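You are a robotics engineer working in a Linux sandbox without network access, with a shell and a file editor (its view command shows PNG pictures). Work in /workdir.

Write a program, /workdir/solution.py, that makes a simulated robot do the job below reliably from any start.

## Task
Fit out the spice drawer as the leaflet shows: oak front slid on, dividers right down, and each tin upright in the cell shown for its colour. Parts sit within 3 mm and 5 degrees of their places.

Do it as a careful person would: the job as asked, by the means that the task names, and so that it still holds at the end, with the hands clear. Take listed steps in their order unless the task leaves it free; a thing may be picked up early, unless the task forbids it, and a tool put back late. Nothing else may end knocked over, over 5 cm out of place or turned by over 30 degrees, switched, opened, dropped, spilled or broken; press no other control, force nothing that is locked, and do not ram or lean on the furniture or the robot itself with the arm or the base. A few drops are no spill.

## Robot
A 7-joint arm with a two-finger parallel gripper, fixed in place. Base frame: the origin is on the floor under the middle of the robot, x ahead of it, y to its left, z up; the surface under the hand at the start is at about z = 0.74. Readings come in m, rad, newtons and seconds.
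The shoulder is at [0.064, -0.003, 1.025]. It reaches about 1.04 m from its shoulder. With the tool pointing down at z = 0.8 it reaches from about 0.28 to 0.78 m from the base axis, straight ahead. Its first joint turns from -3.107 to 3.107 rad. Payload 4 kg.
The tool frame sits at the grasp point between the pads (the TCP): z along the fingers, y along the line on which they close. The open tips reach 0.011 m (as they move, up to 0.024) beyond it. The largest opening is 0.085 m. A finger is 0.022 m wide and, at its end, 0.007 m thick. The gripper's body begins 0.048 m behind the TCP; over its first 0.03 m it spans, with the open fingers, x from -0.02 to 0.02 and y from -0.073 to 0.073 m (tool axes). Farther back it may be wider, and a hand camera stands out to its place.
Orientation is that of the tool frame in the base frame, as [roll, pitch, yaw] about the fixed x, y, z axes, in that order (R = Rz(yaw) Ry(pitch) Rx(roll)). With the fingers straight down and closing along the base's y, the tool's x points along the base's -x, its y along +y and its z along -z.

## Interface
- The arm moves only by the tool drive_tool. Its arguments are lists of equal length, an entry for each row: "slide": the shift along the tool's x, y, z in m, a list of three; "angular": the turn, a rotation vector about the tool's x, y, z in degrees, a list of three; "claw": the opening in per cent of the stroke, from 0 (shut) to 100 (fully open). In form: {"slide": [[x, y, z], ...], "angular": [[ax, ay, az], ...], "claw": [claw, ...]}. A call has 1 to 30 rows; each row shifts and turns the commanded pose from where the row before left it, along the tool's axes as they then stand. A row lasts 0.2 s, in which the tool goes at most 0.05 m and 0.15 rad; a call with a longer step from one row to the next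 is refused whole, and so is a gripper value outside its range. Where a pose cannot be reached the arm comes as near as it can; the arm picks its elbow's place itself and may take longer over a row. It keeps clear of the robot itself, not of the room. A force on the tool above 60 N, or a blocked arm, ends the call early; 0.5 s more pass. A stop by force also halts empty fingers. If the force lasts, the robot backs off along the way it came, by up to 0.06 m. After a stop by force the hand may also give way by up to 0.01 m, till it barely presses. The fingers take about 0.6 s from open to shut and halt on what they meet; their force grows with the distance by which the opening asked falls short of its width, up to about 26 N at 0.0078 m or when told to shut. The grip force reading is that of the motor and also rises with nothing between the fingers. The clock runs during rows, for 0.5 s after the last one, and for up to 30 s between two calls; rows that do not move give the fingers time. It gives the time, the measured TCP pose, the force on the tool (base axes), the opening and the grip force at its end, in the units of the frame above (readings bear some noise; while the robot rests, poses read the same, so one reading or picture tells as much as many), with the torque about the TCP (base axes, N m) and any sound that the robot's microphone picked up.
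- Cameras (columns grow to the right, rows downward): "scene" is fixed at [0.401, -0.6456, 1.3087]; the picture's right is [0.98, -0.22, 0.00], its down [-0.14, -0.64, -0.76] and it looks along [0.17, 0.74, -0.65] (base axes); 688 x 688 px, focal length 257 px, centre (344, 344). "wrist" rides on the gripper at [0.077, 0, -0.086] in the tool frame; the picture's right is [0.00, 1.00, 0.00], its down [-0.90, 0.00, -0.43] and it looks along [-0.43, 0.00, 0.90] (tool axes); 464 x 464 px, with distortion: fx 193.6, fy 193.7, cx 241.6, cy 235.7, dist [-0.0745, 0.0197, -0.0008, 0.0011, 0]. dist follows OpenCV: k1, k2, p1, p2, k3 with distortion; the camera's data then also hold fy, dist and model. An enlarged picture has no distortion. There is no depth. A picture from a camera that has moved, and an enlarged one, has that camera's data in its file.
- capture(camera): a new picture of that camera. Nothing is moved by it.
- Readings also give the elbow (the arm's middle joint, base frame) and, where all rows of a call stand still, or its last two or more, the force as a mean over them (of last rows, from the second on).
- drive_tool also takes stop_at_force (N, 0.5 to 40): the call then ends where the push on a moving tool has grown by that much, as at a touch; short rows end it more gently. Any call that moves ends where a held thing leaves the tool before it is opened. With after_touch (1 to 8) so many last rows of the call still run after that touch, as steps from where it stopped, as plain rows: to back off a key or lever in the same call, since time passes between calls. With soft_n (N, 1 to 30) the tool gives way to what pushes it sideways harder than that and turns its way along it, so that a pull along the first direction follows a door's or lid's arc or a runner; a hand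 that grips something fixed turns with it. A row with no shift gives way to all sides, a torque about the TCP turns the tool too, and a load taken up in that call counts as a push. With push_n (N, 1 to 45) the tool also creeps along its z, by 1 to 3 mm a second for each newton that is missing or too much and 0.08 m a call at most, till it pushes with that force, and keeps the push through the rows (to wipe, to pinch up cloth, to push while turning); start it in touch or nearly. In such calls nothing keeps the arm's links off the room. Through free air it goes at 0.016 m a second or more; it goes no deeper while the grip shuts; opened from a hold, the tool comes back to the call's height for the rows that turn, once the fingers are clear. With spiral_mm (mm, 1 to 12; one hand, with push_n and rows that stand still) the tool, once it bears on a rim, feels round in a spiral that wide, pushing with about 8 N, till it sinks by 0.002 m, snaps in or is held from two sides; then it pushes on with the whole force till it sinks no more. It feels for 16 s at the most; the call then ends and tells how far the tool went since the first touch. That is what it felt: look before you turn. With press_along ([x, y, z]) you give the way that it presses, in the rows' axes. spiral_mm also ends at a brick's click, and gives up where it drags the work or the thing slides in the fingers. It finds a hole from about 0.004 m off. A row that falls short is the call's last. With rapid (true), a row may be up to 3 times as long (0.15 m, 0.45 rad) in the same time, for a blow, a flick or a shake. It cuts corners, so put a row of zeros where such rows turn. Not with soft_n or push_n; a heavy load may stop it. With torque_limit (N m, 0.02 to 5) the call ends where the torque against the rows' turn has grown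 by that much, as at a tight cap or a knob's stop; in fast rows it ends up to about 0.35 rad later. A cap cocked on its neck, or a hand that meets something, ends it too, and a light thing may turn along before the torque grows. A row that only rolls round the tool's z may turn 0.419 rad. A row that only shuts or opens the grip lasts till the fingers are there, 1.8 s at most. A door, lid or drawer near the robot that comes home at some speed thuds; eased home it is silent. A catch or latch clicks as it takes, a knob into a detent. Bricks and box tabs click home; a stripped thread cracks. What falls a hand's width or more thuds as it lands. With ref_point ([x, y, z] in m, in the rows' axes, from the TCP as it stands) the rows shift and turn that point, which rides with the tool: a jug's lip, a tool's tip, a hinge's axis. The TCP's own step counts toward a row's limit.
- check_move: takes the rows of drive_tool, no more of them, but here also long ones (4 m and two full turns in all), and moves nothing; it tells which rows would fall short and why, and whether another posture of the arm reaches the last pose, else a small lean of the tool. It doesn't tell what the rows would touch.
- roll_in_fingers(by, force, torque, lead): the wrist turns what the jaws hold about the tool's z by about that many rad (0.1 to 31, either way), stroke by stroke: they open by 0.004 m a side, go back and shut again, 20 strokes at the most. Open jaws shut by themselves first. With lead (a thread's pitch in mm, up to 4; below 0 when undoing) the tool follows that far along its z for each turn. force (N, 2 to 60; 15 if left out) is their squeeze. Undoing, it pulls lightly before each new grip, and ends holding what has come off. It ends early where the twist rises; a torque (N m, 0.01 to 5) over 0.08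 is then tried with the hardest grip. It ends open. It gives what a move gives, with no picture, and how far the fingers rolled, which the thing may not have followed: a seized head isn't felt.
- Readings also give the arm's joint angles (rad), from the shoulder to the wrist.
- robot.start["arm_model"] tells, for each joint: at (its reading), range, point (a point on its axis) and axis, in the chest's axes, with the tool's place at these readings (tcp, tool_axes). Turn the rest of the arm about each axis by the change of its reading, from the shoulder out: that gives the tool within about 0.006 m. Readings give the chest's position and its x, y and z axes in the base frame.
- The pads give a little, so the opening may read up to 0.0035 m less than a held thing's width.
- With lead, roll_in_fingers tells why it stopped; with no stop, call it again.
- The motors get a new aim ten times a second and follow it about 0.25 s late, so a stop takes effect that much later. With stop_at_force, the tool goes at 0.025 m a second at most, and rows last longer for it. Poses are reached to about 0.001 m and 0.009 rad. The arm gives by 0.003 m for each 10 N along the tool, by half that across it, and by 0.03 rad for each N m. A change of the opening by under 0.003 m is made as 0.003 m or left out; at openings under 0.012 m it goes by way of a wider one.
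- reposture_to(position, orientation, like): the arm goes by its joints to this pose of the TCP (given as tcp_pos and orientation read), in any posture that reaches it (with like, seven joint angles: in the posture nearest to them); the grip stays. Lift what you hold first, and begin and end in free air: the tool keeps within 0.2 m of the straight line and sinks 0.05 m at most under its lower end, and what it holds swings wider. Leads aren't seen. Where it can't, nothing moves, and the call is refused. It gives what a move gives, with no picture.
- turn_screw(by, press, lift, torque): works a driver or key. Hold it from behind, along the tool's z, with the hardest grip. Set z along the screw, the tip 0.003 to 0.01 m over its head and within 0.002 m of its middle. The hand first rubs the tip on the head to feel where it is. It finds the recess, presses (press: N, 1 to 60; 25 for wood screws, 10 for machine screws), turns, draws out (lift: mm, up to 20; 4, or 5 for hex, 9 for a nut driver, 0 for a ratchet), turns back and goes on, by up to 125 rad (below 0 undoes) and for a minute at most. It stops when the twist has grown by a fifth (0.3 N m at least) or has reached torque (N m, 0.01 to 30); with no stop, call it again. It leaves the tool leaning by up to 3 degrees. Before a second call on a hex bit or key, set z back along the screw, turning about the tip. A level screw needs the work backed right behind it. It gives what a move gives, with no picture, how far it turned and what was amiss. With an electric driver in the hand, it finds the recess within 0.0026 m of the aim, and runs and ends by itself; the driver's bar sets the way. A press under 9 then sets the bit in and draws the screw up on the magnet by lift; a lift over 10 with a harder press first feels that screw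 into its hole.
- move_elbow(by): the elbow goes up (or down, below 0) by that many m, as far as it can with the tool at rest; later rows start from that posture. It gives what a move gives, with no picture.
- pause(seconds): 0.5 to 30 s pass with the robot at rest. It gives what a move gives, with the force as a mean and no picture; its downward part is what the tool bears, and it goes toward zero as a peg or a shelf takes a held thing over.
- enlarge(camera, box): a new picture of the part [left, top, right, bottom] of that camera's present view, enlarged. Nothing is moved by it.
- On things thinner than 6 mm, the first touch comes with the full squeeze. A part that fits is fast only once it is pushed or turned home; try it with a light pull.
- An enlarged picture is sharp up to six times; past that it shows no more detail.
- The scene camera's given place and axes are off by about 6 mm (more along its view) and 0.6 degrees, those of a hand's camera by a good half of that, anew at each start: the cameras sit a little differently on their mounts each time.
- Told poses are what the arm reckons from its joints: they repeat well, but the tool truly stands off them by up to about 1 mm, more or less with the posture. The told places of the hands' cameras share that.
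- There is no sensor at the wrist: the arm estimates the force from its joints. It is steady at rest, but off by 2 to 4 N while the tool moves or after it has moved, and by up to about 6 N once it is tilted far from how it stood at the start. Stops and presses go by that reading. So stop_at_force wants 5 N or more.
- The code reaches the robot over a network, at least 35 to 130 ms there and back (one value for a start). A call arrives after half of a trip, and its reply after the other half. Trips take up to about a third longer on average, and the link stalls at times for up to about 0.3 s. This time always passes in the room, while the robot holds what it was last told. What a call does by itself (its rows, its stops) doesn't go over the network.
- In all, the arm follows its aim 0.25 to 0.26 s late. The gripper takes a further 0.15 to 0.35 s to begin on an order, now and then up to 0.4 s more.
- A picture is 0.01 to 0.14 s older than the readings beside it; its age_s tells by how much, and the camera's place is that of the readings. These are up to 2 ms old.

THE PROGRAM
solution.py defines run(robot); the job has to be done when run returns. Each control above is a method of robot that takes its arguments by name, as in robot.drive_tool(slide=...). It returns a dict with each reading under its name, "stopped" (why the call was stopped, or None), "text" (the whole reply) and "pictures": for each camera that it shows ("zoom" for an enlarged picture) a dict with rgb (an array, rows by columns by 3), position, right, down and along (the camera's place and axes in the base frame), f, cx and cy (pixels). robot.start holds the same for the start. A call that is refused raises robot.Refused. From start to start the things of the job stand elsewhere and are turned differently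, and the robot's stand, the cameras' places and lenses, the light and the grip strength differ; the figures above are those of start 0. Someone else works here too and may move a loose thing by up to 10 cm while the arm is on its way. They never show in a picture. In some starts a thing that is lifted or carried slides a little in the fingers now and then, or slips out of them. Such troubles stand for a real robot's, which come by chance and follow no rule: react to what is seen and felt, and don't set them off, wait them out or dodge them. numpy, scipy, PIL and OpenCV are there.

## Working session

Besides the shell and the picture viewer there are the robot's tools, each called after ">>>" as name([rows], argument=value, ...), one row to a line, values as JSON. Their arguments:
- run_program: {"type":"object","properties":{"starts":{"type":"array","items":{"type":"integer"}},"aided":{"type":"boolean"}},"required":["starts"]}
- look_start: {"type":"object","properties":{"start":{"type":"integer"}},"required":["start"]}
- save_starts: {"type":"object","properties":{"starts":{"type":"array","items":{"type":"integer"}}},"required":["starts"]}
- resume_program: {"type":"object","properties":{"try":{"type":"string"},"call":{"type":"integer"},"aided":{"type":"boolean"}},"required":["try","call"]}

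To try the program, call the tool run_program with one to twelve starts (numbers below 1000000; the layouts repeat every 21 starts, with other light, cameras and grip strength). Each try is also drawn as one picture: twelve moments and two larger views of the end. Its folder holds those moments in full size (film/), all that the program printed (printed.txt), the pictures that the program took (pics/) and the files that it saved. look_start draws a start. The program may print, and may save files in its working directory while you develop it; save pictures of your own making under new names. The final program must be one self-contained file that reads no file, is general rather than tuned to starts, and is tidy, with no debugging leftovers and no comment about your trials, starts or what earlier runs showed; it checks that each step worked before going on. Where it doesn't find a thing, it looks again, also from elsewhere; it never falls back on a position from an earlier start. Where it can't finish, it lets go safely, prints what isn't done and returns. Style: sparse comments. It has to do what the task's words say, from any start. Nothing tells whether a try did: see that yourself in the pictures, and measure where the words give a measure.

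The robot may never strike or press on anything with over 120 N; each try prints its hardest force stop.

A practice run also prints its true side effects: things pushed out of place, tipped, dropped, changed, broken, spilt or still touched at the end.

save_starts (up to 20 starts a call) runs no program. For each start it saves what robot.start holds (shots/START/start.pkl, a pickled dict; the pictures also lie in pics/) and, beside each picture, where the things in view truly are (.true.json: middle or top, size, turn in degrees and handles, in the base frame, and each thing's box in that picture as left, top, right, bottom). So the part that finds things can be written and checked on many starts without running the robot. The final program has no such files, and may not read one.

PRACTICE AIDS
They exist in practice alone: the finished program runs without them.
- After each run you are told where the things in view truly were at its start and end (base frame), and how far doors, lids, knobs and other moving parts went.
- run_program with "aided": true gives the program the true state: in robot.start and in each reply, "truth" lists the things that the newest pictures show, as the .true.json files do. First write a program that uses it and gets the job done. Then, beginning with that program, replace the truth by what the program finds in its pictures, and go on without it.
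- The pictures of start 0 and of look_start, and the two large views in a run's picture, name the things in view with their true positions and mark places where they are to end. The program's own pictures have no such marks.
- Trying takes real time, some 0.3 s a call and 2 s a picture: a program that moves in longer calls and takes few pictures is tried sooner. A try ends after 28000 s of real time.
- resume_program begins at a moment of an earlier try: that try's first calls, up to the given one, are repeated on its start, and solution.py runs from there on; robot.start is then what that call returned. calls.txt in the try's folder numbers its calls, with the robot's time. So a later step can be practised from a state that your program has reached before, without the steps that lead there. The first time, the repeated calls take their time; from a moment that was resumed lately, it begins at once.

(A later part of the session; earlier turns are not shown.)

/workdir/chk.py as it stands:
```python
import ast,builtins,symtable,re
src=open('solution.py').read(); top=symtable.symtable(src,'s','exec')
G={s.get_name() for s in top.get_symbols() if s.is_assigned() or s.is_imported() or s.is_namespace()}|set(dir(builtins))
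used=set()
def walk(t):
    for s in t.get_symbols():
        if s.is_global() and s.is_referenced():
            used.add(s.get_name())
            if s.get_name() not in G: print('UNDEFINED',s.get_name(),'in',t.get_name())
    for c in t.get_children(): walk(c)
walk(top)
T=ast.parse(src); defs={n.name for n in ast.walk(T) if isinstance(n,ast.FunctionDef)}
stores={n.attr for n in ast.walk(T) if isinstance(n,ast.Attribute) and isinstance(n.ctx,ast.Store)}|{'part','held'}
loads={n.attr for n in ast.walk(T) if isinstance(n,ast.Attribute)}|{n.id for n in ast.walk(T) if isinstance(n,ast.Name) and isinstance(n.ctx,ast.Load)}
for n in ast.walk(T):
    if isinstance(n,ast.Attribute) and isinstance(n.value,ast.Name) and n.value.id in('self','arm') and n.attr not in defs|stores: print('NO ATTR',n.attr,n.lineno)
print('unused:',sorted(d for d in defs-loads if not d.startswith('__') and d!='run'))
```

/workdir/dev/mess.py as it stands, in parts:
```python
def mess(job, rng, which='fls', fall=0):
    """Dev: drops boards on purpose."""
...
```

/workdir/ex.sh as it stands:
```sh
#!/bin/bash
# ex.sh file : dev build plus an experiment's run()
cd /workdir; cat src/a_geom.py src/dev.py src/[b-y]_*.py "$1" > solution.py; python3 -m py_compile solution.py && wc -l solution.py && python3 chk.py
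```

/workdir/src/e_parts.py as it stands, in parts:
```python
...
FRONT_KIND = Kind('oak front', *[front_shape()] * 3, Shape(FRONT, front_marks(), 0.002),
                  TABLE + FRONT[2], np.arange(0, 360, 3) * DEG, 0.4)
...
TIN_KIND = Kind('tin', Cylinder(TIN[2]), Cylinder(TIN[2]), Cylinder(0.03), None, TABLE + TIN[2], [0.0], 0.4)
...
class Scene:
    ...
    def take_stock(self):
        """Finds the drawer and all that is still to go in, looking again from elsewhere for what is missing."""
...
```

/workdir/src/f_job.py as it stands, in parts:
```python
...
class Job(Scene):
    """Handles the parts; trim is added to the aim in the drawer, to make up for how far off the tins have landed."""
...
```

```bash
cd /workdir && sed -n 1,260p src/f_job.py
```

```text
# The tool's pose, the part's pose in the tool, the width held, the opening on the way in, and what is in the way.
Grasp = namedtuple('Grasp', 'cost tool held width opening blocker', defaults=[None] * 5)

# Ways to put a part down, each with the number of grips that it then still needs to stand upright.
RESTS = [(0, frame())] + [(grips, frame(turn=side * np.pi / 2 * axis)) for grips, axis in ((1, Y), (2, X)) for side in (1, -1)]
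GRIP_COST = 5


def rests(shape, held, opening):
    """Those ways that leave the hand pointing well down and clear of the table."""
    for grips, rest in RESTS:
        tool = rest @ inv(held)
        if tool[2, 2] < -np.cos(58 * DEG) and apply(tool, hand_points(opening))[:, 2].min() > apply(rest, shape.hull())[:, 2].min():
            yield grips, rest


def pinch(base, width, depth, slant):
    """The tool over the base, closing along its y and slanted about that, with the fingers' foremost corner so deep."""
    pad = (0.01 * np.cos(slant) + 0.011 * abs(np.sin(slant)) - depth) * Z
    return base @ tool_down(pad, 0.0, slant) @ frame((0.01 - tip_reach(width)) * Z)


def tin_holds():
    """Holds from all sides: cost, the tool's pose in the tin's frame, width and openings."""
    for slant, depth in itertools.product(np.arange(-150, 151, 7.5) * DEG, (0.017, 0.03, 0.042, 0.055, 0.068)):
        hold = tool_down(-depth * Z, 0.0, slant) @ frame((0.01 - tip_reach(TIN[0])) * Z)
        yield 0.3 * abs(slant) + 10 * abs(depth - 0.0425 + 0.02 * np.cos(slant)), hold, TIN[0], (0.078, 0.064)


def board_holds(kind):
    """Likewise for a board: by its faces, or from one face by its edges, its grooves or its finger pull."""
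    (a, b), h = kind.whole.size[:2] / 2, kind.whole.size[2]
    xs, on_face = (0.015, -0.015, 0.045, -0.045), {side: frame((0, side * b, 0), -side * np.pi / 2 * X) for side in (1, -1)}
    rims = [frame((x, 0, -h * k), k * np.pi * X) for x in xs for k in (0, 1)]
    rims += [frame((side * a, 0, -h / 2), side * np.pi / 2 * Y) for side in (1, -1)]
    spots = [(cost, rim, 2 * b, depth, (2 * b + 0.02, 2 * b + 0.012)) for rim in rims for cost, depth in ((0, 0.022), (0.7, 0.013))]
    if kind is FRONT_KIND:
        spots += [(0.7, frame(-0.052 * Z) @ on_face[1] @ frame(turn=np.pi / 2 * Z), 0.068, 0.0055, (0.073,)),
                  (0.7, frame(-(h + PULL[2]) / 2 * Z) @ on_face[-1], h - PULL[2], 0.0055, (0.085,))]
    else:
        spots += [(0.7, frame((x, 0, -h / 2)) @ face, h, 0.0045, (h + 0.012, h + 0.006)) for x in xs for face in on_face.values()]
    for (cost, base, width, depth, openings), slant, spin in itertools.product(spots, np.arange(-45, 46, 7.5) * DEG, (0, np.pi)):
        hold = pinch(base @ frame(turn=spin * Z), width, depth, slant)
        yield cost + 5 * abs(base[0, 3]), hold, width, openings


class Job(Scene):
    """Handles the parts; trim is added to the aim in the drawer, to make up for how far off the tins have landed."""

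    def __init__(self, robot):
        super().__init__(robot)
        self.trim, self.grasp, self.failed = np.zeros(3), None, []

    def fallen_grasps(self, part):
        """Ways to take a part that does not stand; a tin is taken with the jaws closing on the level."""
        if part.kind is TIN_KIND:
            axis = frame(part.pose[:3, 3], np.arctan2(*part.pose[1::-1, 2]) * Z) @ frame(turn=tilt(part.pose) * Y)
            bases = [axis @ frame(turn=spin * Z) for spin in np.arange(0, 360, 15) * DEG]
            bases, holds = [base for base in bases if abs(base[2, 1]) < 0.3], tin_holds()
        else:
            # A board that is a little askew to the fingers turns to fit them.
            bases = [raised(turned_about(part.pose, part.middle(), skew * part.pose[:3, 0]), 0.02 * abs(skew))
                     for skew in (0, 3 * DEG, -3 * DEG)]
            holds = board_holds(part.kind)
        for (cost, hold, width, openings), base in itertools.product(holds, bases):
            tool = base @ hold
            cost += 10 * np.linalg.norm(np.cross(base[:3, 2], part.pose[:3, 2]))
            if tool[2, 2] < -np.cos(58 * DEG) and self.arm.can_reach(tool):
                grips, rest = next(rests(part.kind.whole, inv(hold), openings[0]), (0, None))
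                yaw = abs(self.arm.split(tool)[1])
                palm = hand_points(openings[-1])[hand_points(openings[-1])[:, 2] < -0.02]
                if rest is not None and yaw < 150 * DEG and part.distance(apply(tool, palm)).min() > 0.002:
                    cost += GRIP_COST * grips + 2 + tool[2, 2] + (rest @ hold)[2, 2] + yaw / 10
                    for k, opening in enumerate(openings):
                        yield Grasp(cost + 0.2 * k, tool, inv(hold), width, opening)

    def grasps(self, part):
        """Ways to take a part that stands; far out, the hand tips towards it."""
        if part.kind is TIN_KIND:
            azimuth = self.arm.azimuth(part.pose) - heading(part.pose)
            bases = [(part.pose @ frame(turn=(azimuth + a * DEG) * Z), 0.0, 0.027, abs(a) / 300) for a in range(-120, 121, 15)]
            openings = (0.072, 0.062)
        elif part.kind is FRONT_KIND:
            bases, openings = [(part.pose, x, 0.03, abs(x) * 20) for x in (0, -0.015, 0.015)], (0.046, 0.036)
        else:
            depths = ((0.02 if part.kind is SHORT_KIND else 0.027, 0), (0.008, 1.5))
            bases, openings = [(part.pose @ frame(turn=a * Z), 0.0, *depth) for a in (0, np.pi) for depth in depths], (0.022,)
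        for (base, x, depth, cost), lean in itertools.product(bases, np.array([0, 8, -8, 16, -16, 24, -24]) * DEG):
            hold = pinch(frame(x * X), part.size[1], depth, lean)
            pad, inward = apply(hold, (tip_reach(part.size[1]) - 0.01) * Z), np.sign(apply(inv(base), self.arm.shoulder)[1])
            for tip in np.arange(0, 20) * DEG:
                tool = base @ turned_about(hold, pad, -inward * tip * X)
                if self.arm.spare_reach(raised(tool, 0.015)) > 0:
                    for k, opening in enumerate(openings):
                        yield Grasp(cost + abs(lean) + 5 * tip + 0.2 * k, tool, inv(hold), part.size[1], opening)
                    break

    def plan_grasp(self, part, worst=np.inf):
        """The best grasp, given the room for the hand and those that have failed before."""
        best = Grasp(worst)
        for grasp in sorted(self.fallen_grasps(part) if part.tipped() else self.grasps(part), key=lambda grasp: grasp.cost):
            if grasp.cost > best.cost:
                break
            hand = hand_points(grasp.opening)
            room, nearest = self.clearance(apply(grasp.tool, np.vstack([hand, hand[::3] - 0.03 * Z, hand[::3] - 0.06 * Z])), part)
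            cost = grasp.cost + 100 * max(0.014 - room, 0) + 1000 * max(0.004 - room, 0)
            cost += sum(np.abs((inv(tool) @ grasp.tool - np.eye(4)) * [1, 1, 1, 20]).max() < 0.2 for tool in self.failed)
            if cost < best.cost:
                best = grasp._replace(cost=cost, blocker=nearest if room < 0.002 else None)
        return best

    def grasp_for(self, part):
        grasp = self.plan_grasp(part)
        if grasp.tool is None:
            raise Trouble(f'the {part.kind.name} is out of reach')
        log('grasp', part.kind.name, round(grasp.cost, 2), grasp.tool[:3, 3], 'yaw', round(heading(grasp.tool) / DEG), 'lean', self.arm.split(grasp.tool)[0] / DEG, grasp.width, grasp.opening, 'pad', inv(grasp.held)[:3, 3] * 1e3)  # DEV
        return grasp

    def holds_it(self):
        return -max(0.0035, 0.1 * self.grasp.width) < self.arm.width - self.grasp.width

    def move(self, *tools, **options):
        """Moves the tool and checks that what it holds is still there; False if it met something."""
        arm, part = self.arm, self.part
        done = arm.go(*tools, **options)
        if part and (not self.holds_it() or 'left the tool' in (arm.stopped or '')):
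            self.part, arm.load = None, np.zeros(3)
            part.pose = arm.pose @ self.held
            raise Slipped(f'the {part.kind.name} slipped out of the fingers')
        if not done and 'stop_at_force' not in options:
            raise Trouble('the arm did not get where it was sent')
        return done

    def carry(self, *poses, **options):
        """Moves the held part through these poses of its own."""
        return self.move(*[pose @ inv(self.held) for pose in poses], **options)

    def travel(self, tool, **options):
        self.move(*self.way_to(tool), **options)

    def locate(self, part):
        """Looks at a standing part from where the hand will come down on it."""
        name, tool = part.kind.name, self.grasp_for(part).tool
        if part.kind is not TIN_KIND:
            # From over its middle, both ends of a board show as clean outlines.
            tool = self.view_from(part.pose[:3, 3] + 0.18 * Z, heading(tool))
        self.travel(tool, width=0.08)
        tag('pre ' + name)  # DEV
        shot = self.eye.look(part.corners(0.015))
        guesses = search([shot], part.shape, around(part.pose, 0.012), part.pose[2, 3], [heading(part.pose)], 2, 0.001, 0.003)
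        guesses = [frame(guess[:3, 3], part.pose[:3, :3]) for guess in guesses]
        pose, score = best_fit([shot], part.shape, [part.pose] + guesses, ON_TABLE)
        log('pre', pose[:3, 3], 'moved', (pose[:3, 3] - part.pose[:3, 3]) * 1e3, round(wrap(heading(pose) - heading(part.pose)) / DEG, 2), 'support', round(score, 2))  # DEV
        if score < 0.25:
            raise Trouble(f'the {name} is no longer where it was')
        part.pose = pose
        tag('wide')  # DEV
        self.notice(self.eye.look(apply(frame(pose[:3, 3]), box_corners((-0.1, -0.1, 0), (0.1, 0.1, 0)))), pose)

    def pick(self, part):
        arm, name, grasp = self.arm, part.kind.name, self.grasp_for(part)
        self.grasp, self.lost = grasp, [part] + [other for other in self.lost if other is not part]
        self.failed.append(grasp.tool)
        before = grasp.tool @ frame(-0.06 * Z)
        self.travel(before, width=grasp.opening, wait=2)
        if not self.move(before, grasp.tool, stop_at_force=8):
            raise Trouble(f'something is in the way of the {name}')
        arm.go(width=0.0, wait=7, free=False)
        if not self.holds_it() or arm.width > grasp.width + 0.003:
            raise Trouble(f'the fingers missed the {name}')
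        self.part = part
        self.failed.pop()
        self.note_hold(raised(grasp.held, (inv(arm.pose) @ grasp.tool)[2, 3]))
        self.move(raised(arm.aim, 0.02), step=0.006)
        self.move(self.high(arm.aim), step=0.02)

    def note_hold(self, held):
        self.held, self.arm.load = held, apply(held, -self.part.size[2] * Z)

    def measure_hold(self, also=np.zeros((0, 3))):
        """Sees how the part sits in the fingers; gives the picture, with the part masked out."""
        arm, kind = self.arm, self.part.kind
        top = apply(arm.pose @ self.held, kind.whole.outline()[0])
        top = top[apply(inv(arm.pose), top)[:, 0] > -0.03]
        foot = apply(arm.pose @ self.held, kind.whole.hull()) if kind is TIN_KIND else top + 0.008 * arm.pose[:3, 0]
        tag('held ' + kind.name)  # DEV
        _REC['held'] = self.held.copy()  # DEV
        shot = self.eye.look(np.vstack([top, foot, also]))
        expected = shot.tool @ self.held
        if kind is TIN_KIND:
            guesses = [raised(expected, -slid) for slid in np.arange(0, 0.021, 0.004)]
            pose, score = best_fit([shot], kind.whole, guesses, (0.005, 0.0005, 0.002, 0.002, 0.002, 0.005))
        else:
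            pose, score = best_fit([shot], kind.whole, [expected], (0.003, 0.0005, 0.0003, 0.002, 0.002, 0.005),
                                   reaches=(0.002, 0.001, 0.001))
        d = inv(expected) @ pose; log('hold', d[:3, 3] * 1e3, rotvec(d) / DEG, round(score, 2))  # DEV
        self.note_hold(inv(shot.tool) @ pose)
        shot.hide(apply(pose, kind.whole.hull()))
        return shot

    def follow_drawer(self, shot):
        drawer = fit(self.hide_seated([shot]), DRAWER_SHAPE, self.drawer.pose, (0.003, 0.003, 0, 0, 0, 0.01))
        score = support([shot], DRAWER_SHAPE, drawer)
        d = inv(self.drawer.pose) @ drawer; log('drawer now', d[:3, 3] * 1e3, rotvec(d) / DEG, round(score, 2))  # DEV
        if score < 0.15:
            raise Trouble('the drawer is no longer where it was')
        self.drawer.pose = drawer

    def lower(self, pose, force, step=0.004):
        """Lowers the held part till it bears on something; gives how far above the pose that is."""
        self.carry(raised(pose, -0.004), step=step, stop_at_force=force, free=False)
        left = (self.arm.pose @ self.held)[2, 3] - pose[2, 3]
        log('lower left', round(left * 1e3, 1))  # DEV
        return left

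    def release(self):
        arm = self.arm
        arm.go(width=min(self.grasp.width + 0.014, self.grasp.opening), wait=6, free=False)
        self.part, arm.load = None, np.zeros(3)
        self.move(arm.aim @ frame(-0.035 * Z), step=0.012)

    def set_down(self, pose):
        self.travel(pose @ inv(self.held))
        if self.carry(raised(pose, 0.008), stop_at_force=8):
            self.lower(raised(pose, -0.012), 7, 0.0015)
        self.part.pose = self.arm.pose @ self.held
        self.release()

    def places(self, rest):
        """Poses on the table for the held part in that attitude, each with its prop: a divider on end leans on a tin."""
        shape = self.part.kind.whole
        (length, thick), yaws = shape.size[:2], np.arange(0, 360, 15) * DEG
        if abs(rest[2, 0]) > 0.5 and thick < 0.01:
            lean = thick / length + 4 * DEG
            out = (TIN[0] + thick) / 2 + 0.002 + (TIN[2] - length / 2) * lean
            poses = [resting(shape, (0, side * out, 0), frame(turn=side * lean * X) @ rest) for side in (1, -1)]
            spots = [(tin, np.r_[tin.pose[:2, 3], TABLE]) for tin in self.loose if tin.kind is TIN_KIND and not tin.tipped()]
        else:
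            poses = [resting(shape, (0, 0, 0), rest)]
            spots = [(None, spot) for spot in lattice(np.arange(0.4, 0.74, 0.035), np.arange(*AREA[2:], 0.035), [TABLE])]
        return [(prop, frame(spot, yaw * Z) @ pose) for prop, spot in spots for yaw in yaws for pose in poses]

    def roomy_places(self, rest):
        """Those that are clear of all else, the roomiest and handiest first."""
        arm, body = self.arm, Part(self.part.kind, frame()).body()
        props, poses = zip(*self.places(rest))
        bodies = np.array([apply(pose, body[::len(body) // 60]) for pose in poses])
        # Other work lies on the table behind the drawer, so only the stretch beside and before it is used.
        ahead = apply(inv(self.drawer.pose), bodies)[..., 0]
        room = np.min([bodies[..., 0] - 0.34, ahead + 0.2, 0.62 - ahead], axis=(0, 2))
        for thing in self.things() + [self.seat(step) for step in self.todo]:
            room = np.minimum(room, thing.distance(bodies).min(1) + [prop is thing for prop in props])
        ways = [(0.1 * abs(np.hypot(*pose[:2, 3]) - 0.57) + 0.01 * abs(arm.split(pose @ inv(self.held))[1]) - min(spare, 0.06), pose)
                for pose, spare in zip(poses, room) if spare > 0.015]
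        return [pose for _, pose in sorted(ways, key=lambda way: way[0])]

    def plan_aside(self):
        """Where to put the held part down: upright if the grip allows, else so that the next grip does better."""
        arm, kind, hand = self.arm, self.part.kind, hand_points(self.grasp.opening)
        for detour, (grips, rest) in itertools.product((0, 1), rests(kind.whole, self.held, self.grasp.opening)):
```

```bash
cd /workdir && sed -n 260,500p src/f_job.py; cat dev/mess.py dev/e7.py
```

```text
        for detour, (grips, rest) in itertools.product((0, 1), rests(kind.whole, self.held, self.grasp.opening)):
            for pose in self.roomy_places(rest):
                tool = pose @ inv(self.held)
                if (abs(arm.split(tool)[1]) < 140 * DEG and arm.can_reach(tool) and arm.can_reach(self.high(tool))
                        and self.clearance(apply(tool, np.vstack([hand, hand[::3] - 0.035 * Z])))[0] > 0.007
                        and self.plan_grasp(Part(kind, pose), max(GRIP_COST * (grips + detour) - 1, 2)).tool is not None):
                    log('aside', pose[:3, 3], tilt(pose) / DEG, 'lean', arm.split(tool))  # DEV
                    return pose
        raise Trouble(f'there is no room to put the {kind.name} down')

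    def stand_aside(self, part):
        """Takes a part up and puts it down where there is room, as often as it takes to get it upright."""
        for _ in range(5):
            if not part.tipped():
                self.locate(part)
            self.pick(part)
            self.set_down(self.plan_aside())
            if not self.examine(part):
                break
            if not part.tipped():
                return
        raise Trouble(f'the {part.kind.name} does not stand yet')

    def make_room(self, step, part):
        """Stands the part and all fallen tins up, and puts aside what is in the way of the fingers or in the part's place."""
        place = self.seat(step).body()
        for _ in range(10):
            awkward = [other for other in self.loose if (other.tipped() and (other is part or other.kind is TIN_KIND))
                       or (other is not part and other.distance(place).min() < 0.004)]
            target = max(awkward, key=lambda other: other.middle()[2], default=part)
            grasp = self.plan_grasp(target)
            if grasp.blocker in self.loose and self.plan_grasp(grasp.blocker).cost < grasp.cost:
                self.stand_aside(grasp.blocker)
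                if target.tipped() and not self.examine(target):
                    break
            elif awkward:
                self.stand_aside(target)
            else:
                return
        raise Trouble(f'the way to the {step.name} is not clear')

    def level(self, place):
        """Presses the held part onto something flat, which sets it straight in the fingers."""
        arm, size = self.arm, self.part.size
        if self.part.kind is FRONT_KIND:
            rest = self.drawer.pose @ frame(0.02 * X) @ place
        else:
            rests = [self.drawer.pose @ frame((0, side * (DRAWER[1] - WALL) / 2, size[2]), a * Z)
                     for side in (1, -1) for a in (0, np.pi)]
            rest = min(rests, key=lambda r: abs(arm.split(r @ inv(self.held))[1]) + np.linalg.norm(r[:2, 3]))
        self.travel(rest @ inv(self.held))
        self.carry(raised(rest, 0.02), stop_at_force=8)
        left = self.lower(raised(rest, -0.012), 9, 0.002) - 0.012
        self.note_hold(inv(arm.pose) @ raised(arm.pose @ self.held, -left))
        log('level', round(left * 1e3, 1))  # DEV

    def weave_in(self, seat, step):
        """Starts a part into its grooves, weaving about as it sinks so that both sides find their way."""
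        rows = np.arange(1, 58)
        weave = np.c_[np.sin(rows * np.pi / 5), np.sin(rows * np.pi / 2)] * 0.0012
        way = np.c_[weave, step.entry - np.linspace(-0.0025, 0.005, len(rows))]
        # The front keeps off the drawer till it is past the rim.
        off = -0.002 * Y * (step.kind is FRONT_KIND)
        way = [off + (step.entry + 0.008) * Z, off + way[0] * Z] + list(way + np.outer(np.clip(1 - rows / 12, 0, 1), off))
        return self.carry(*[seat @ frame(point) for point in way], stop_at_force=12, free=False)

    def look_at_place(self, seat):
        """Looks from beside it whether the place of the held part is clear."""
        tool = self.high(self.drawer.pose @ frame(-0.07 * X) @ inv(self.drawer.pose) @ seat @ inv(self.held))
        self.travel(tool @ frame(-0.06 * X))
        tag('place')  # DEV
        shot = self.eye.look(apply(seat, self.part.shape.corners(0.05)))
        shot.hide(apply(shot.tool @ self.held, self.part.shape.hull()))
        self.notice(shot, seat)

    def insert(self, step):
        arm, kind = self.arm, step.kind
        places = [step.place @ frame(turn=a * DEG * Z) for a in step.turns]
        place = min(places, key=lambda p: abs(arm.split(self.drawer.pose @ p @ inv(self.held))[1]))
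        if kind is FRONT_KIND:
            self.look_at_place(self.drawer.pose @ place)
        for _ in range(4):
            seat = self.drawer.pose @ place
            self.travel(seat @ inv(self.held))
            self.carry(raised(seat, step.entry + 0.015), step=0.015, stop_at_force=8)
            self.follow_drawer(self.measure_hold(apply(seat, box_corners((-0.03, -0.07, 0), (0.03, 0.07, 0)))))
            seat = frame(self.trim) @ self.drawer.pose @ place
            if kind is TIN_KIND or self.weave_in(seat, step):
                # The fingers on a short divider have to stop above the long one.
                end, allowed = (0.027, -0.001) if kind is SHORT_KIND else (0.0, 0.012)
                if self.lower(raised(seat, end), 10) < allowed:
                    self.loose.remove(self.part)
                    self.part.pose = seat
                    return self.release()
            log('RETRY', step.name)  # DEV
            self.move(self.high(arm.aim), step=0.01)
            if kind is not TIN_KIND:
                self.level(place)
        raise Trouble(f'the {step.name} does not go in')

    def press(self, step, force):
        """Pushes on the top of a part with the shut fingers; gives how far above its place it stays."""
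        arm, seat = self.arm, self.seat(step).pose
        yaw = heading(arm.aim) - wrap(heading(arm.aim) - heading(seat), np.pi)
        tool = raised(tool_down(seat[:3, 3], yaw), tip_reach(0))
        self.move(raised(tool, max(0.03, arm.aim[2, 3] - tool[2, 3])), width=0.0, wait=4)
        self.move(raised(tool, -0.005), step=0.005, stop_at_force=force, free=False)
        left = arm.pose[2, 3] - tool[2, 3]
        log('press left', round(left * 1e3, 1))  # DEV
        self.move(raised(arm.aim, 0.02))
        return left

    def inspect(self, step):
        """Looks straight down on a part's place; gives how far off it sits."""
        seat, shape = self.seat(step), step.kind.seated
        yaw = np.clip(self.arm.split(self.arm.aim)[1], -100 * DEG, 100 * DEG) + self.arm.azimuth(seat.pose)
        beside = 0.04 * seat.pose[:3, 1] * -1 * (step.kind is FRONT_KIND)
        self.travel(self.view_from(seat.pose[:3, 3] + beside + 0.17 * Z, yaw), width=0.07)
        tag('after ' + step.name)  # DEV
        shot = self.eye.look(apply(seat.pose, box_corners((-0.09, -0.08, 0), (0.09, 0.08, 0))))
        pose, score = best_fit([shot], shape, [seat.pose], (0.003, 0.003, 0, 0, 0, 0.01))
        if step.kind is TIN_KIND or step.kind is FRONT_KIND:
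            shot.hide(apply(pose, shape.hull()))
        self.follow_drawer(shot)
        off = (pose - self.seat(step).pose)[:2, 3]
        log('inspect', step.name, off * 1e3, round(score, 2))  # DEV
        if score < 0.2:
            raise Trouble(f'the {step.name} is not in its place')
        return off

    def centre(self, step, off):
        """Shuts the fingers on a tin along the diagonal of its cell that it is off by, which centres it."""
        arm, seat = self.arm, frame(self.trim) @ self.seat(step).pose
        tools = [seat @ tool_down((0, 0, tip_reach(TIN[0]) - 0.027), a * DEG) for a in step.turns]
        tool = max(tools, key=lambda t: abs(t[:2, 1] @ off) - 1e-5 * abs(arm.split(t)[1]))
        self.travel(tool, width=0.064)
        if self.move(tool, stop_at_force=8):
            arm.go(width=0.0, wait=6, free=False)
            arm.go(width=0.062, wait=6, free=False)
        self.move(raised(arm.aim, 0.035), step=0.012)

    def settle(self, step):
        """Brings a part that is in its place right home, and checks that."""
        if step.kind is TIN_KIND:
            off = self.inspect(step)
            self.trim = np.clip(self.trim - 0.4 * np.r_[off, 0].clip(-0.002, 0.002), -0.0015, 0.0015)
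            for _ in range(3):
                if np.linalg.norm(off) > 0.0016:
                    self.centre(step, off)
                    off = self.inspect(step)
            if np.linalg.norm(off) < 0.0028:
                return
        else:
            for force, allowed in ((10, 0.002), (16, 0.002), (24, 0.0035)):
                if self.press(step, force) < allowed and np.linalg.norm(self.inspect(step)) < 0.004:
                    return
        raise Trouble(f'the {step.name} is not in its place')

    def review(self):
        """Looks at each tin once more; one that has been shifted is centred, or else has to be done again."""
        for step in [step for step in self.done if step.kind is TIN_KIND]:
            self.done.remove(step)
            self.todo.append(step)
            if np.linalg.norm(self.inspect(step)) > 0.0022:
                self.settle(step)
            self.done.append(self.todo.pop())

    def fit_part(self, step):
        parts = [part for part in self.loose if part.kind is step.kind]
        if step.kind is TIN_KIND:
            part = self.choose_tin(step, parts)
        else:
            part = min(parts, key=lambda part: self.plan_grasp(part).cost, default=None)
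        if not part:
            raise Missing(f'the {step.name} is not to be found')
        self.make_room(step, part)
        self.locate(part)
        self.pick(part)
        try:
            self.measure_hold()
            self.insert(step)
        except Slipped:
            if gap(part.pose, self.seat(step).pose) > 0.01:
                raise
            self.loose.remove(part)
            self.arm.go(self.high(self.arm.aim))
        self.settle(step)

    def let_go(self):
        """Puts down what the hand holds, a board where it came from, and lifts the hand clear."""
        arm = self.arm
        try:
            if self.part:
                self.set_down(self.plan_aside() if self.part.kind is TIN_KIND else self.part.pose)
        except Trouble:
            self.part, arm.load = None, np.zeros(3)
        arm.go(width=min(arm.width + 0.014, 0.085), wait=5, free=False)
        arm.go(self.high(arm.aim), step=0.02, wait=1)

    def run(self):
        known, setbacks = False, Counter()
        while True:
            # Tins don't depend on each other, so one that fails for good is left out.
            steps = [step for step in self.todo if setbacks[step.name] < 6 or step.kind is not TIN_KIND]
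            if not steps or setbacks[steps[0].name] >= 6:
                break
            step = steps[0]
            try:
                if not known:
                    self.take_stock()
                    known = True
                self.fit_part(step)
                self.todo.remove(step)
                self.done.append(step)
                if not self.todo:
                    self.review()
            except (Trouble, self.robot.Refused) as trouble:
                print(f'{step.name}: {trouble}')
                log('TROUBLE', round(self.arm.t, 1), trouble)  # DEV
                setbacks[step.name] += 3 if isinstance(trouble, Missing) else 1
                known = False
                self.let_go()
        if self.drawer:
            self.arm.go(*self.way_to(self.view_from(self.drawer.pose[:3, 3] + 0.35 * Z, 0.0)))
        print('Not done: ' + ', '.join(step.name for step in self.todo) if self.todo else 'The drawer is fitted out.')


def run(robot):
    Job(robot).run()


def mess(job, rng, which='fls', fall=0):
    """Dev: drops boards on purpose."""
    arm = job.arm
    front = [p for p in job.loose if p.kind is FRONT_KIND]
    long = [p for p in job.loose if p.kind is LONG_KIND]
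    shorts = [p for p in job.loose if p.kind is SHORT_KIND]
    parts = front * ('f' in which) + [shorts[rng.integers(len(shorts))]] * ('s' in which) + long * ('l' in which)
    for part in parts:
        try:
            job.locate(part); job.pick(part)
            pose = arm.aim @ job.held; side = fall or rng.choice([-1, 1])
            if part.kind is FRONT_KIND:
                pose = turned_about(raised(part.pose, 0.012), part.pose[:3, 3] - 0.08 * Z, part.pose[:3, 0] * side * 24 * DEG)
            else:
                pose = raised(pose, -rng.uniform(0, 0.04)) @ frame((rng.uniform(-0.008, 0.008), side * rng.uniform(0.003, 0.012), 0), rng.uniform(-3, 3, 3) * DEG)
                pose = pose @ frame(turn=rng.choice([-1, 1]) * 12 * DEG * X)
            job.carry(pose)
            arm.go(width=part.size[1] + 0.03, wait=6, free=False)
            job.part, arm.load = None, np.zeros(3); part.pose = pose
            arm.go(arm.aim @ frame(-0.05 * Z), step=0.02); arm.go(job.high(arm.aim))
        except Trouble as e:
            log('mess', e); job.let_go()
    log('TROUBLE (made on purpose)', arm.t)



def mess(job, rng, which='fls', fall=0):
    """Dev: drops boards on purpose."""
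    arm = job.arm
    front = [p for p in job.loose if p.kind is FRONT_KIND]
    long = [p for p in job.loose if p.kind is LONG_KIND]
    shorts = [p for p in job.loose if p.kind is SHORT_KIND]
    parts = front * ('f' in which) + [shorts[rng.integers(len(shorts))]] * ('s' in which) + long * ('l' in which)
    for part in parts:
        try:
            job.locate(part); job.pick(part)
            pose = arm.aim @ job.held; side = fall or rng.choice([-1, 1])
            if part.kind is FRONT_KIND:
                pose = turned_about(raised(part.pose, 0.012), part.pose[:3, 3] - 0.08 * Z, part.pose[:3, 0] * side * 24 * DEG)
            else:
                pose = raised(pose, -rng.uniform(0, 0.04)) @ frame((rng.uniform(-0.008, 0.008), side * rng.uniform(0.003, 0.012), 0), rng.uniform(-3, 3, 3) * DEG)
                pose = pose @ frame(turn=rng.choice([-1, 1]) * 12 * DEG * X)
            job.carry(pose)
            arm.go(width=part.size[1] + 0.03, wait=6, free=False)
            job.part, arm.load = None, np.zeros(3); part.pose = pose
            arm.go(arm.aim @ frame(-0.05 * Z), step=0.02); arm.go(job.high(arm.aim))
        except Trouble as e:
            log('mess', e); job.let_go()
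    log('TROUBLE (made on purpose)', arm.t)


def run(robot):
    job = Job(robot); arm = job.arm
    job.take_stock()
    rng = np.random.default_rng(int(abs(robot.start['tcp_pos'][0]) * 1e4) + 1)
    mess(job, rng, 'f', 1 if job.drawer.pose[1, 3] < -0.035 else -1)
    job.skip = job.todo[1:]
    job.review = lambda: None
    orig = job.fit_part
    def fit_part(step):
        if step.kind is not FRONT_KIND: raise KeyboardInterrupt
        orig(step)
    job.fit_part = fit_part
    try: job.run()
    except KeyboardInterrupt: pass
```

```bash
cd /workdir && for s in 0 1 2 6; do echo "=== $s"; grep -E 'grasp|aside|near|TROUBLE|press left|inspect|RETRY' runs/023_start$s/log.txt | cut -c1-200; cat runs/023_start$s/printed.txt; done; cat dev/e4.py; cat res.py
```

```text
=== 0
grasp oak front 0.28 [ 0.7506 -0.3104  0.8284] yaw 104 lean [-15.54   -3.807   0.   ] 0.018 0.046 pad [ 3.837  0.    -3.974]
grasp oak front 0.28 [ 0.7473 -0.3109  0.8283] yaw 104 lean [-15.534  -3.832   0.   ] 0.018 0.046 pad [ 3.837  0.    -3.974]
TROUBLE (made on purpose) 85.6
grasp oak front 0.28 [ 0.7468 -0.2988  0.8284] yaw 102 lean [-15.658  -3.29    0.   ] 0.018 0.046 pad [ 3.837  0.    -3.974]
grasp oak front 0.28 [ 0.7444 -0.2995  0.8284] yaw 102 lean [-15.653  -3.315   0.   ] 0.018 0.046 pad [ 3.837  0.    -3.974]
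press left 0.0
inspect oak front [-0.351 -0.926] 0.44
=== 1
grasp oak front 0.14 [ 0.7204 -0.2945  0.8274] yaw 55 lean [ 6.58  -4.551  0.   ] 0.018 0.046 pad [-1.937  0.    -4.781]
grasp oak front 0.14 [ 0.7199 -0.2944  0.8273] yaw 55 lean [ 6.581 -4.549  0.   ] 0.018 0.046 pad [-1.937  0.    -4.781]
TROUBLE (made on purpose) 79.0
near oak front [ 0.6748 -0.264   0.7493] 57 90 support 0.68 square 0.68 0.84
near oak front [ 0.6749 -0.2637  0.7483] 57 90 support 0.76 square 0.72 0.85
grasp oak front 7.32 [ 0.679  -0.2684  0.7693] yaw 57 lean [ 31.381 -20.53    0.   ] 0.08 0.085 pad [ -1.674 -20.311 -52.   ]
aside [ 0.4302 -0.472   0.818 ] 90.0 lean (array([-0.7935,  0.4581,  0.    ]), np.float64(1.8943513154772136))
near oak front [ 0.471  -0.4945  0.8175] -179 90 support 0.62 square 0.61 0.75
grasp oak front 1.55 [ 0.4633 -0.4907  0.9007] yaw -27 lean [-17.116 -33.366   0.   ] 0.018 0.038 pad [-81.674  -0.    -37.525]
aside [ 0.47  -0.46   0.832] 0.0 lean (array([ 0.6479, -0.6479,  0.    ]), np.float64(-1.3826336535783679))
near oak front [ 0.4705 -0.458   0.7859] 45 0 support 0.65 square 0.64 0.59
grasp oak front 0.0 [ 0.4706 -0.458   0.8259] yaw 45 lean [ 0.  0. -0.] 0.018 0.046 pad [ 0.     0.    -6.079]
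grasp oak front 0.0 [ 0.4704 -0.4582  0.8258] yaw 45 lean [ 0.  0. -0.] 0.018 0.046 pad [ 0.     0.    -6.079]
press left -0.6
inspect oak front [0.059 0.508] 0.58
=== 2
grasp oak front 0.42 [ 0.7742 -0.3011  0.8286] yaw 99 lean [-23.691  -3.841   0.   ] 0.018 0.046 pad [ 5.662  0.    -3.673]
grasp oak front 0.42 [ 0.7737 -0.3009  0.8286] yaw 99 lean [-23.677  -3.927   0.   ] 0.018 0.046 pad [ 5.662  0.    -3.673]
TROUBLE (made on purpose) 161.4
grasp oak front 0.42 [ 0.772  -0.2858  0.8285] yaw 95 lean [-23.915  -2.021   0.   ] 0.018 0.046 pad [ 5.662  0.    -3.673]
grasp oak front 0.42 [ 0.772  -0.2861  0.8284] yaw 95 lean [-23.897  -2.225   0.   ] 0.018 0.046 pad [ 5.662  0.    -3.673]
press left -0.2
inspect oak front [-0.631 -0.083] 0.51
=== 6
grasp oak front 0.89 [ 0.7932 -0.2412  0.8281] yaw 85 lean [-16.353  -6.024   0.   ] 0.018 0.046 pad [ 3.837  0.    -3.974]
grasp oak front 0.89 [ 0.793  -0.2412  0.828 ] yaw 85 lean [-16.338  -6.065   0.   ] 0.018 0.046 pad [ 3.837  0.    -3.974]
TROUBLE (made on purpose) 81.2
near oak front [ 0.7402 -0.2412  0.7491] 87 90 support 0.70 square 0.70 0.83
near oak front [ 0.74   -0.2412  0.7482] 87 90 support 0.81 square 0.75 0.86
near short divider [ 0.7048 -0.0616  0.7668] 102 2 support 0.52 square 0.32 0.33
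near short divider [ 0.7053 -0.0605  0.7665] 101 4 support 0.42 square 0.25 0.1
grasp oak front 6.43 [ 0.7461 -0.2399  0.7693] yaw -93 lean [-37.432   2.259   0.   ] 0.08 0.085 pad [  1.674 -20.311 -52.   ]
aside [ 0.4231 -0.3806  0.818 ] 90.0 lean (array([ 0.2372, -0.8851,  0.    ]), np.float64(-1.9958244211947045))
near oak front [ 0.4343 -0.4245  0.818 ] -82 90 support 0.60 square 0.59 0.73
grasp oak front 1.03 [ 0.4321 -0.4164  0.8997] yaw -75 lean [-36.189  -9.827   0.   ] 0.018 0.038 pad [ 81.674   0.    -37.525]
aside [ 0.47  -0.355  0.832] 0.0 lean (array([ 0.7935, -0.4581,  0.    ]), np.float64(-1.2381988887964108))
near oak front [ 0.4699 -0.3535  0.7858] -120 0 support 0.67 square 0.66 0.57
grasp oak front 0.0 [ 0.4699 -0.3535  0.8259] yaw -120 lean [ 0.  0. -0.] 0.018 0.046 pad [ 0.     0.    -6.079]
grasp oak front 0.0 [ 0.4704 -0.3535  0.8258] yaw -120 lean [ 0.  0. -0.] 0.018 0.046 pad [ 0.     0.    -6.079]
press left -0.5
inspect oak front [ 0.144 -0.822] 0.33

def spill(job, tin, pose, slant):
    """Dev: takes a standing tin with a slanted hold and lets it go at the pose."""
    arm = job.arm; job.locate(tin)
    best = None
    for a in np.arange(0, 360, 15) * DEG:
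        hold = side_hold(slant, 0.03); tool = tin.pose @ frame(turn=a * Z) @ hold
        if arm.can_reach(tool) and abs(arm.split(tool)[1]) < 2.4:
            room = job.clearance(apply(tool, hand_points(0.072)), tin)[0]
            if not best or room > best[0]: best = room, Grasp(0, tool, inv(hold), 0.072, None)
    log('spill room', best[0])
    plan = job.plan_grasp; job.plan_grasp = lambda part: best[1]
    job.pick(tin); job.plan_grasp = plan
    job.travel(pose @ inv(job.held)); job.carry(pose, step=0.01, stop_at_force=8); job.release(); arm.go(job.high(arm.aim))


def run(robot):
    job = Job(robot); arm = job.arm
    job.take_stock()
    tins = sorted([t for t in job.loose if t.kind is TIN_KIND], key=lambda t: t.pose[0, 3])
    d = job.drawer.pose[:3, 3]
    # one lying in the open, one dropped against the drawer's near wall
    spill(job, tins[0], raised(lying(np.array([0.42, d[1] - 0.07, TABLE]), 100 * DEG, 90 * DEG, np.pi), 0.004), -50 * DEG)
    job.loose.remove(tins[0])
    spill(job, tins[1], raised(lying(np.array([d[0] - 0.085, d[1] + 0.09, TABLE]), -80 * DEG, 90 * DEG, np.pi), 0.07), -65 * DEG)
    job.take_stock()
    for tin in [t for t in job.loose if t.tipped()]:
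        job.stand_up(tin)
    job.take_stock()
"""short report of a run's logs"""
import sys,re,glob
for run in sys.argv[1:]:
    L=open(run+'/log.txt').read().split('\n')
    g=lambda k:[l for l in L if l.startswith(k)]
    num=lambda l:[float(x) for x in re.findall(r'-?\d+\.\d*(?:e-?\d+)?',l)]
    t=[l for l in L if l.startswith('   go')][-1].split()[1]
    print(run[5:],'t',t,'| press',' '.join(l.split()[-1] for l in g('press')),'| retry',[l[6:] for l in g('RETRY')])
    print('   off',' '.join('%.1f'%((num(l)[-3]**2+num(l)[-2]**2)**.5) for l in g('inspect')),'| min sup pre %.2f hold %.2f dr %.2f insp %.2f'%tuple(min([num(l)[-1] for l in g(k)] or [9]) for k in('pre ','hold','drawer now','inspect')),'margin',min([num(l)[-1] for l in g('choose')] or [0]),'closer',len(g('closer')))
    for l in g('TROUBLE')+g('noticed'): print('   ',l[:150])
```

```bash
cd /workdir && cat dev/mess.py > dev/e8.py && cat >> dev/e8.py <<'EOF'


def run(robot):
    job = Job(robot); arm = job.arm
    job.take_stock()
    rng = np.random.default_rng(int(abs(robot.start['tcp_pos'][0]) * 1e4) + 1)
    mess(job, rng, ['s', 'l', 'ls', 's'][rng.integers(4)])
    job.todo = job.todo[1:6] + job.todo[:1] + job.todo[6:]
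    job.review = lambda: None
    orig = job.fit_part
    def fit_part(step):
        if step.kind in (FRONT_KIND, TIN_KIND): raise KeyboardInterrupt
        orig(step)
    job.fit_part = fit_part
    try: job.run()
    except KeyboardInterrupt: pass
EOF
./ex.sh dev/e8.py
```

```text
1600 solution.py
unused: []
```

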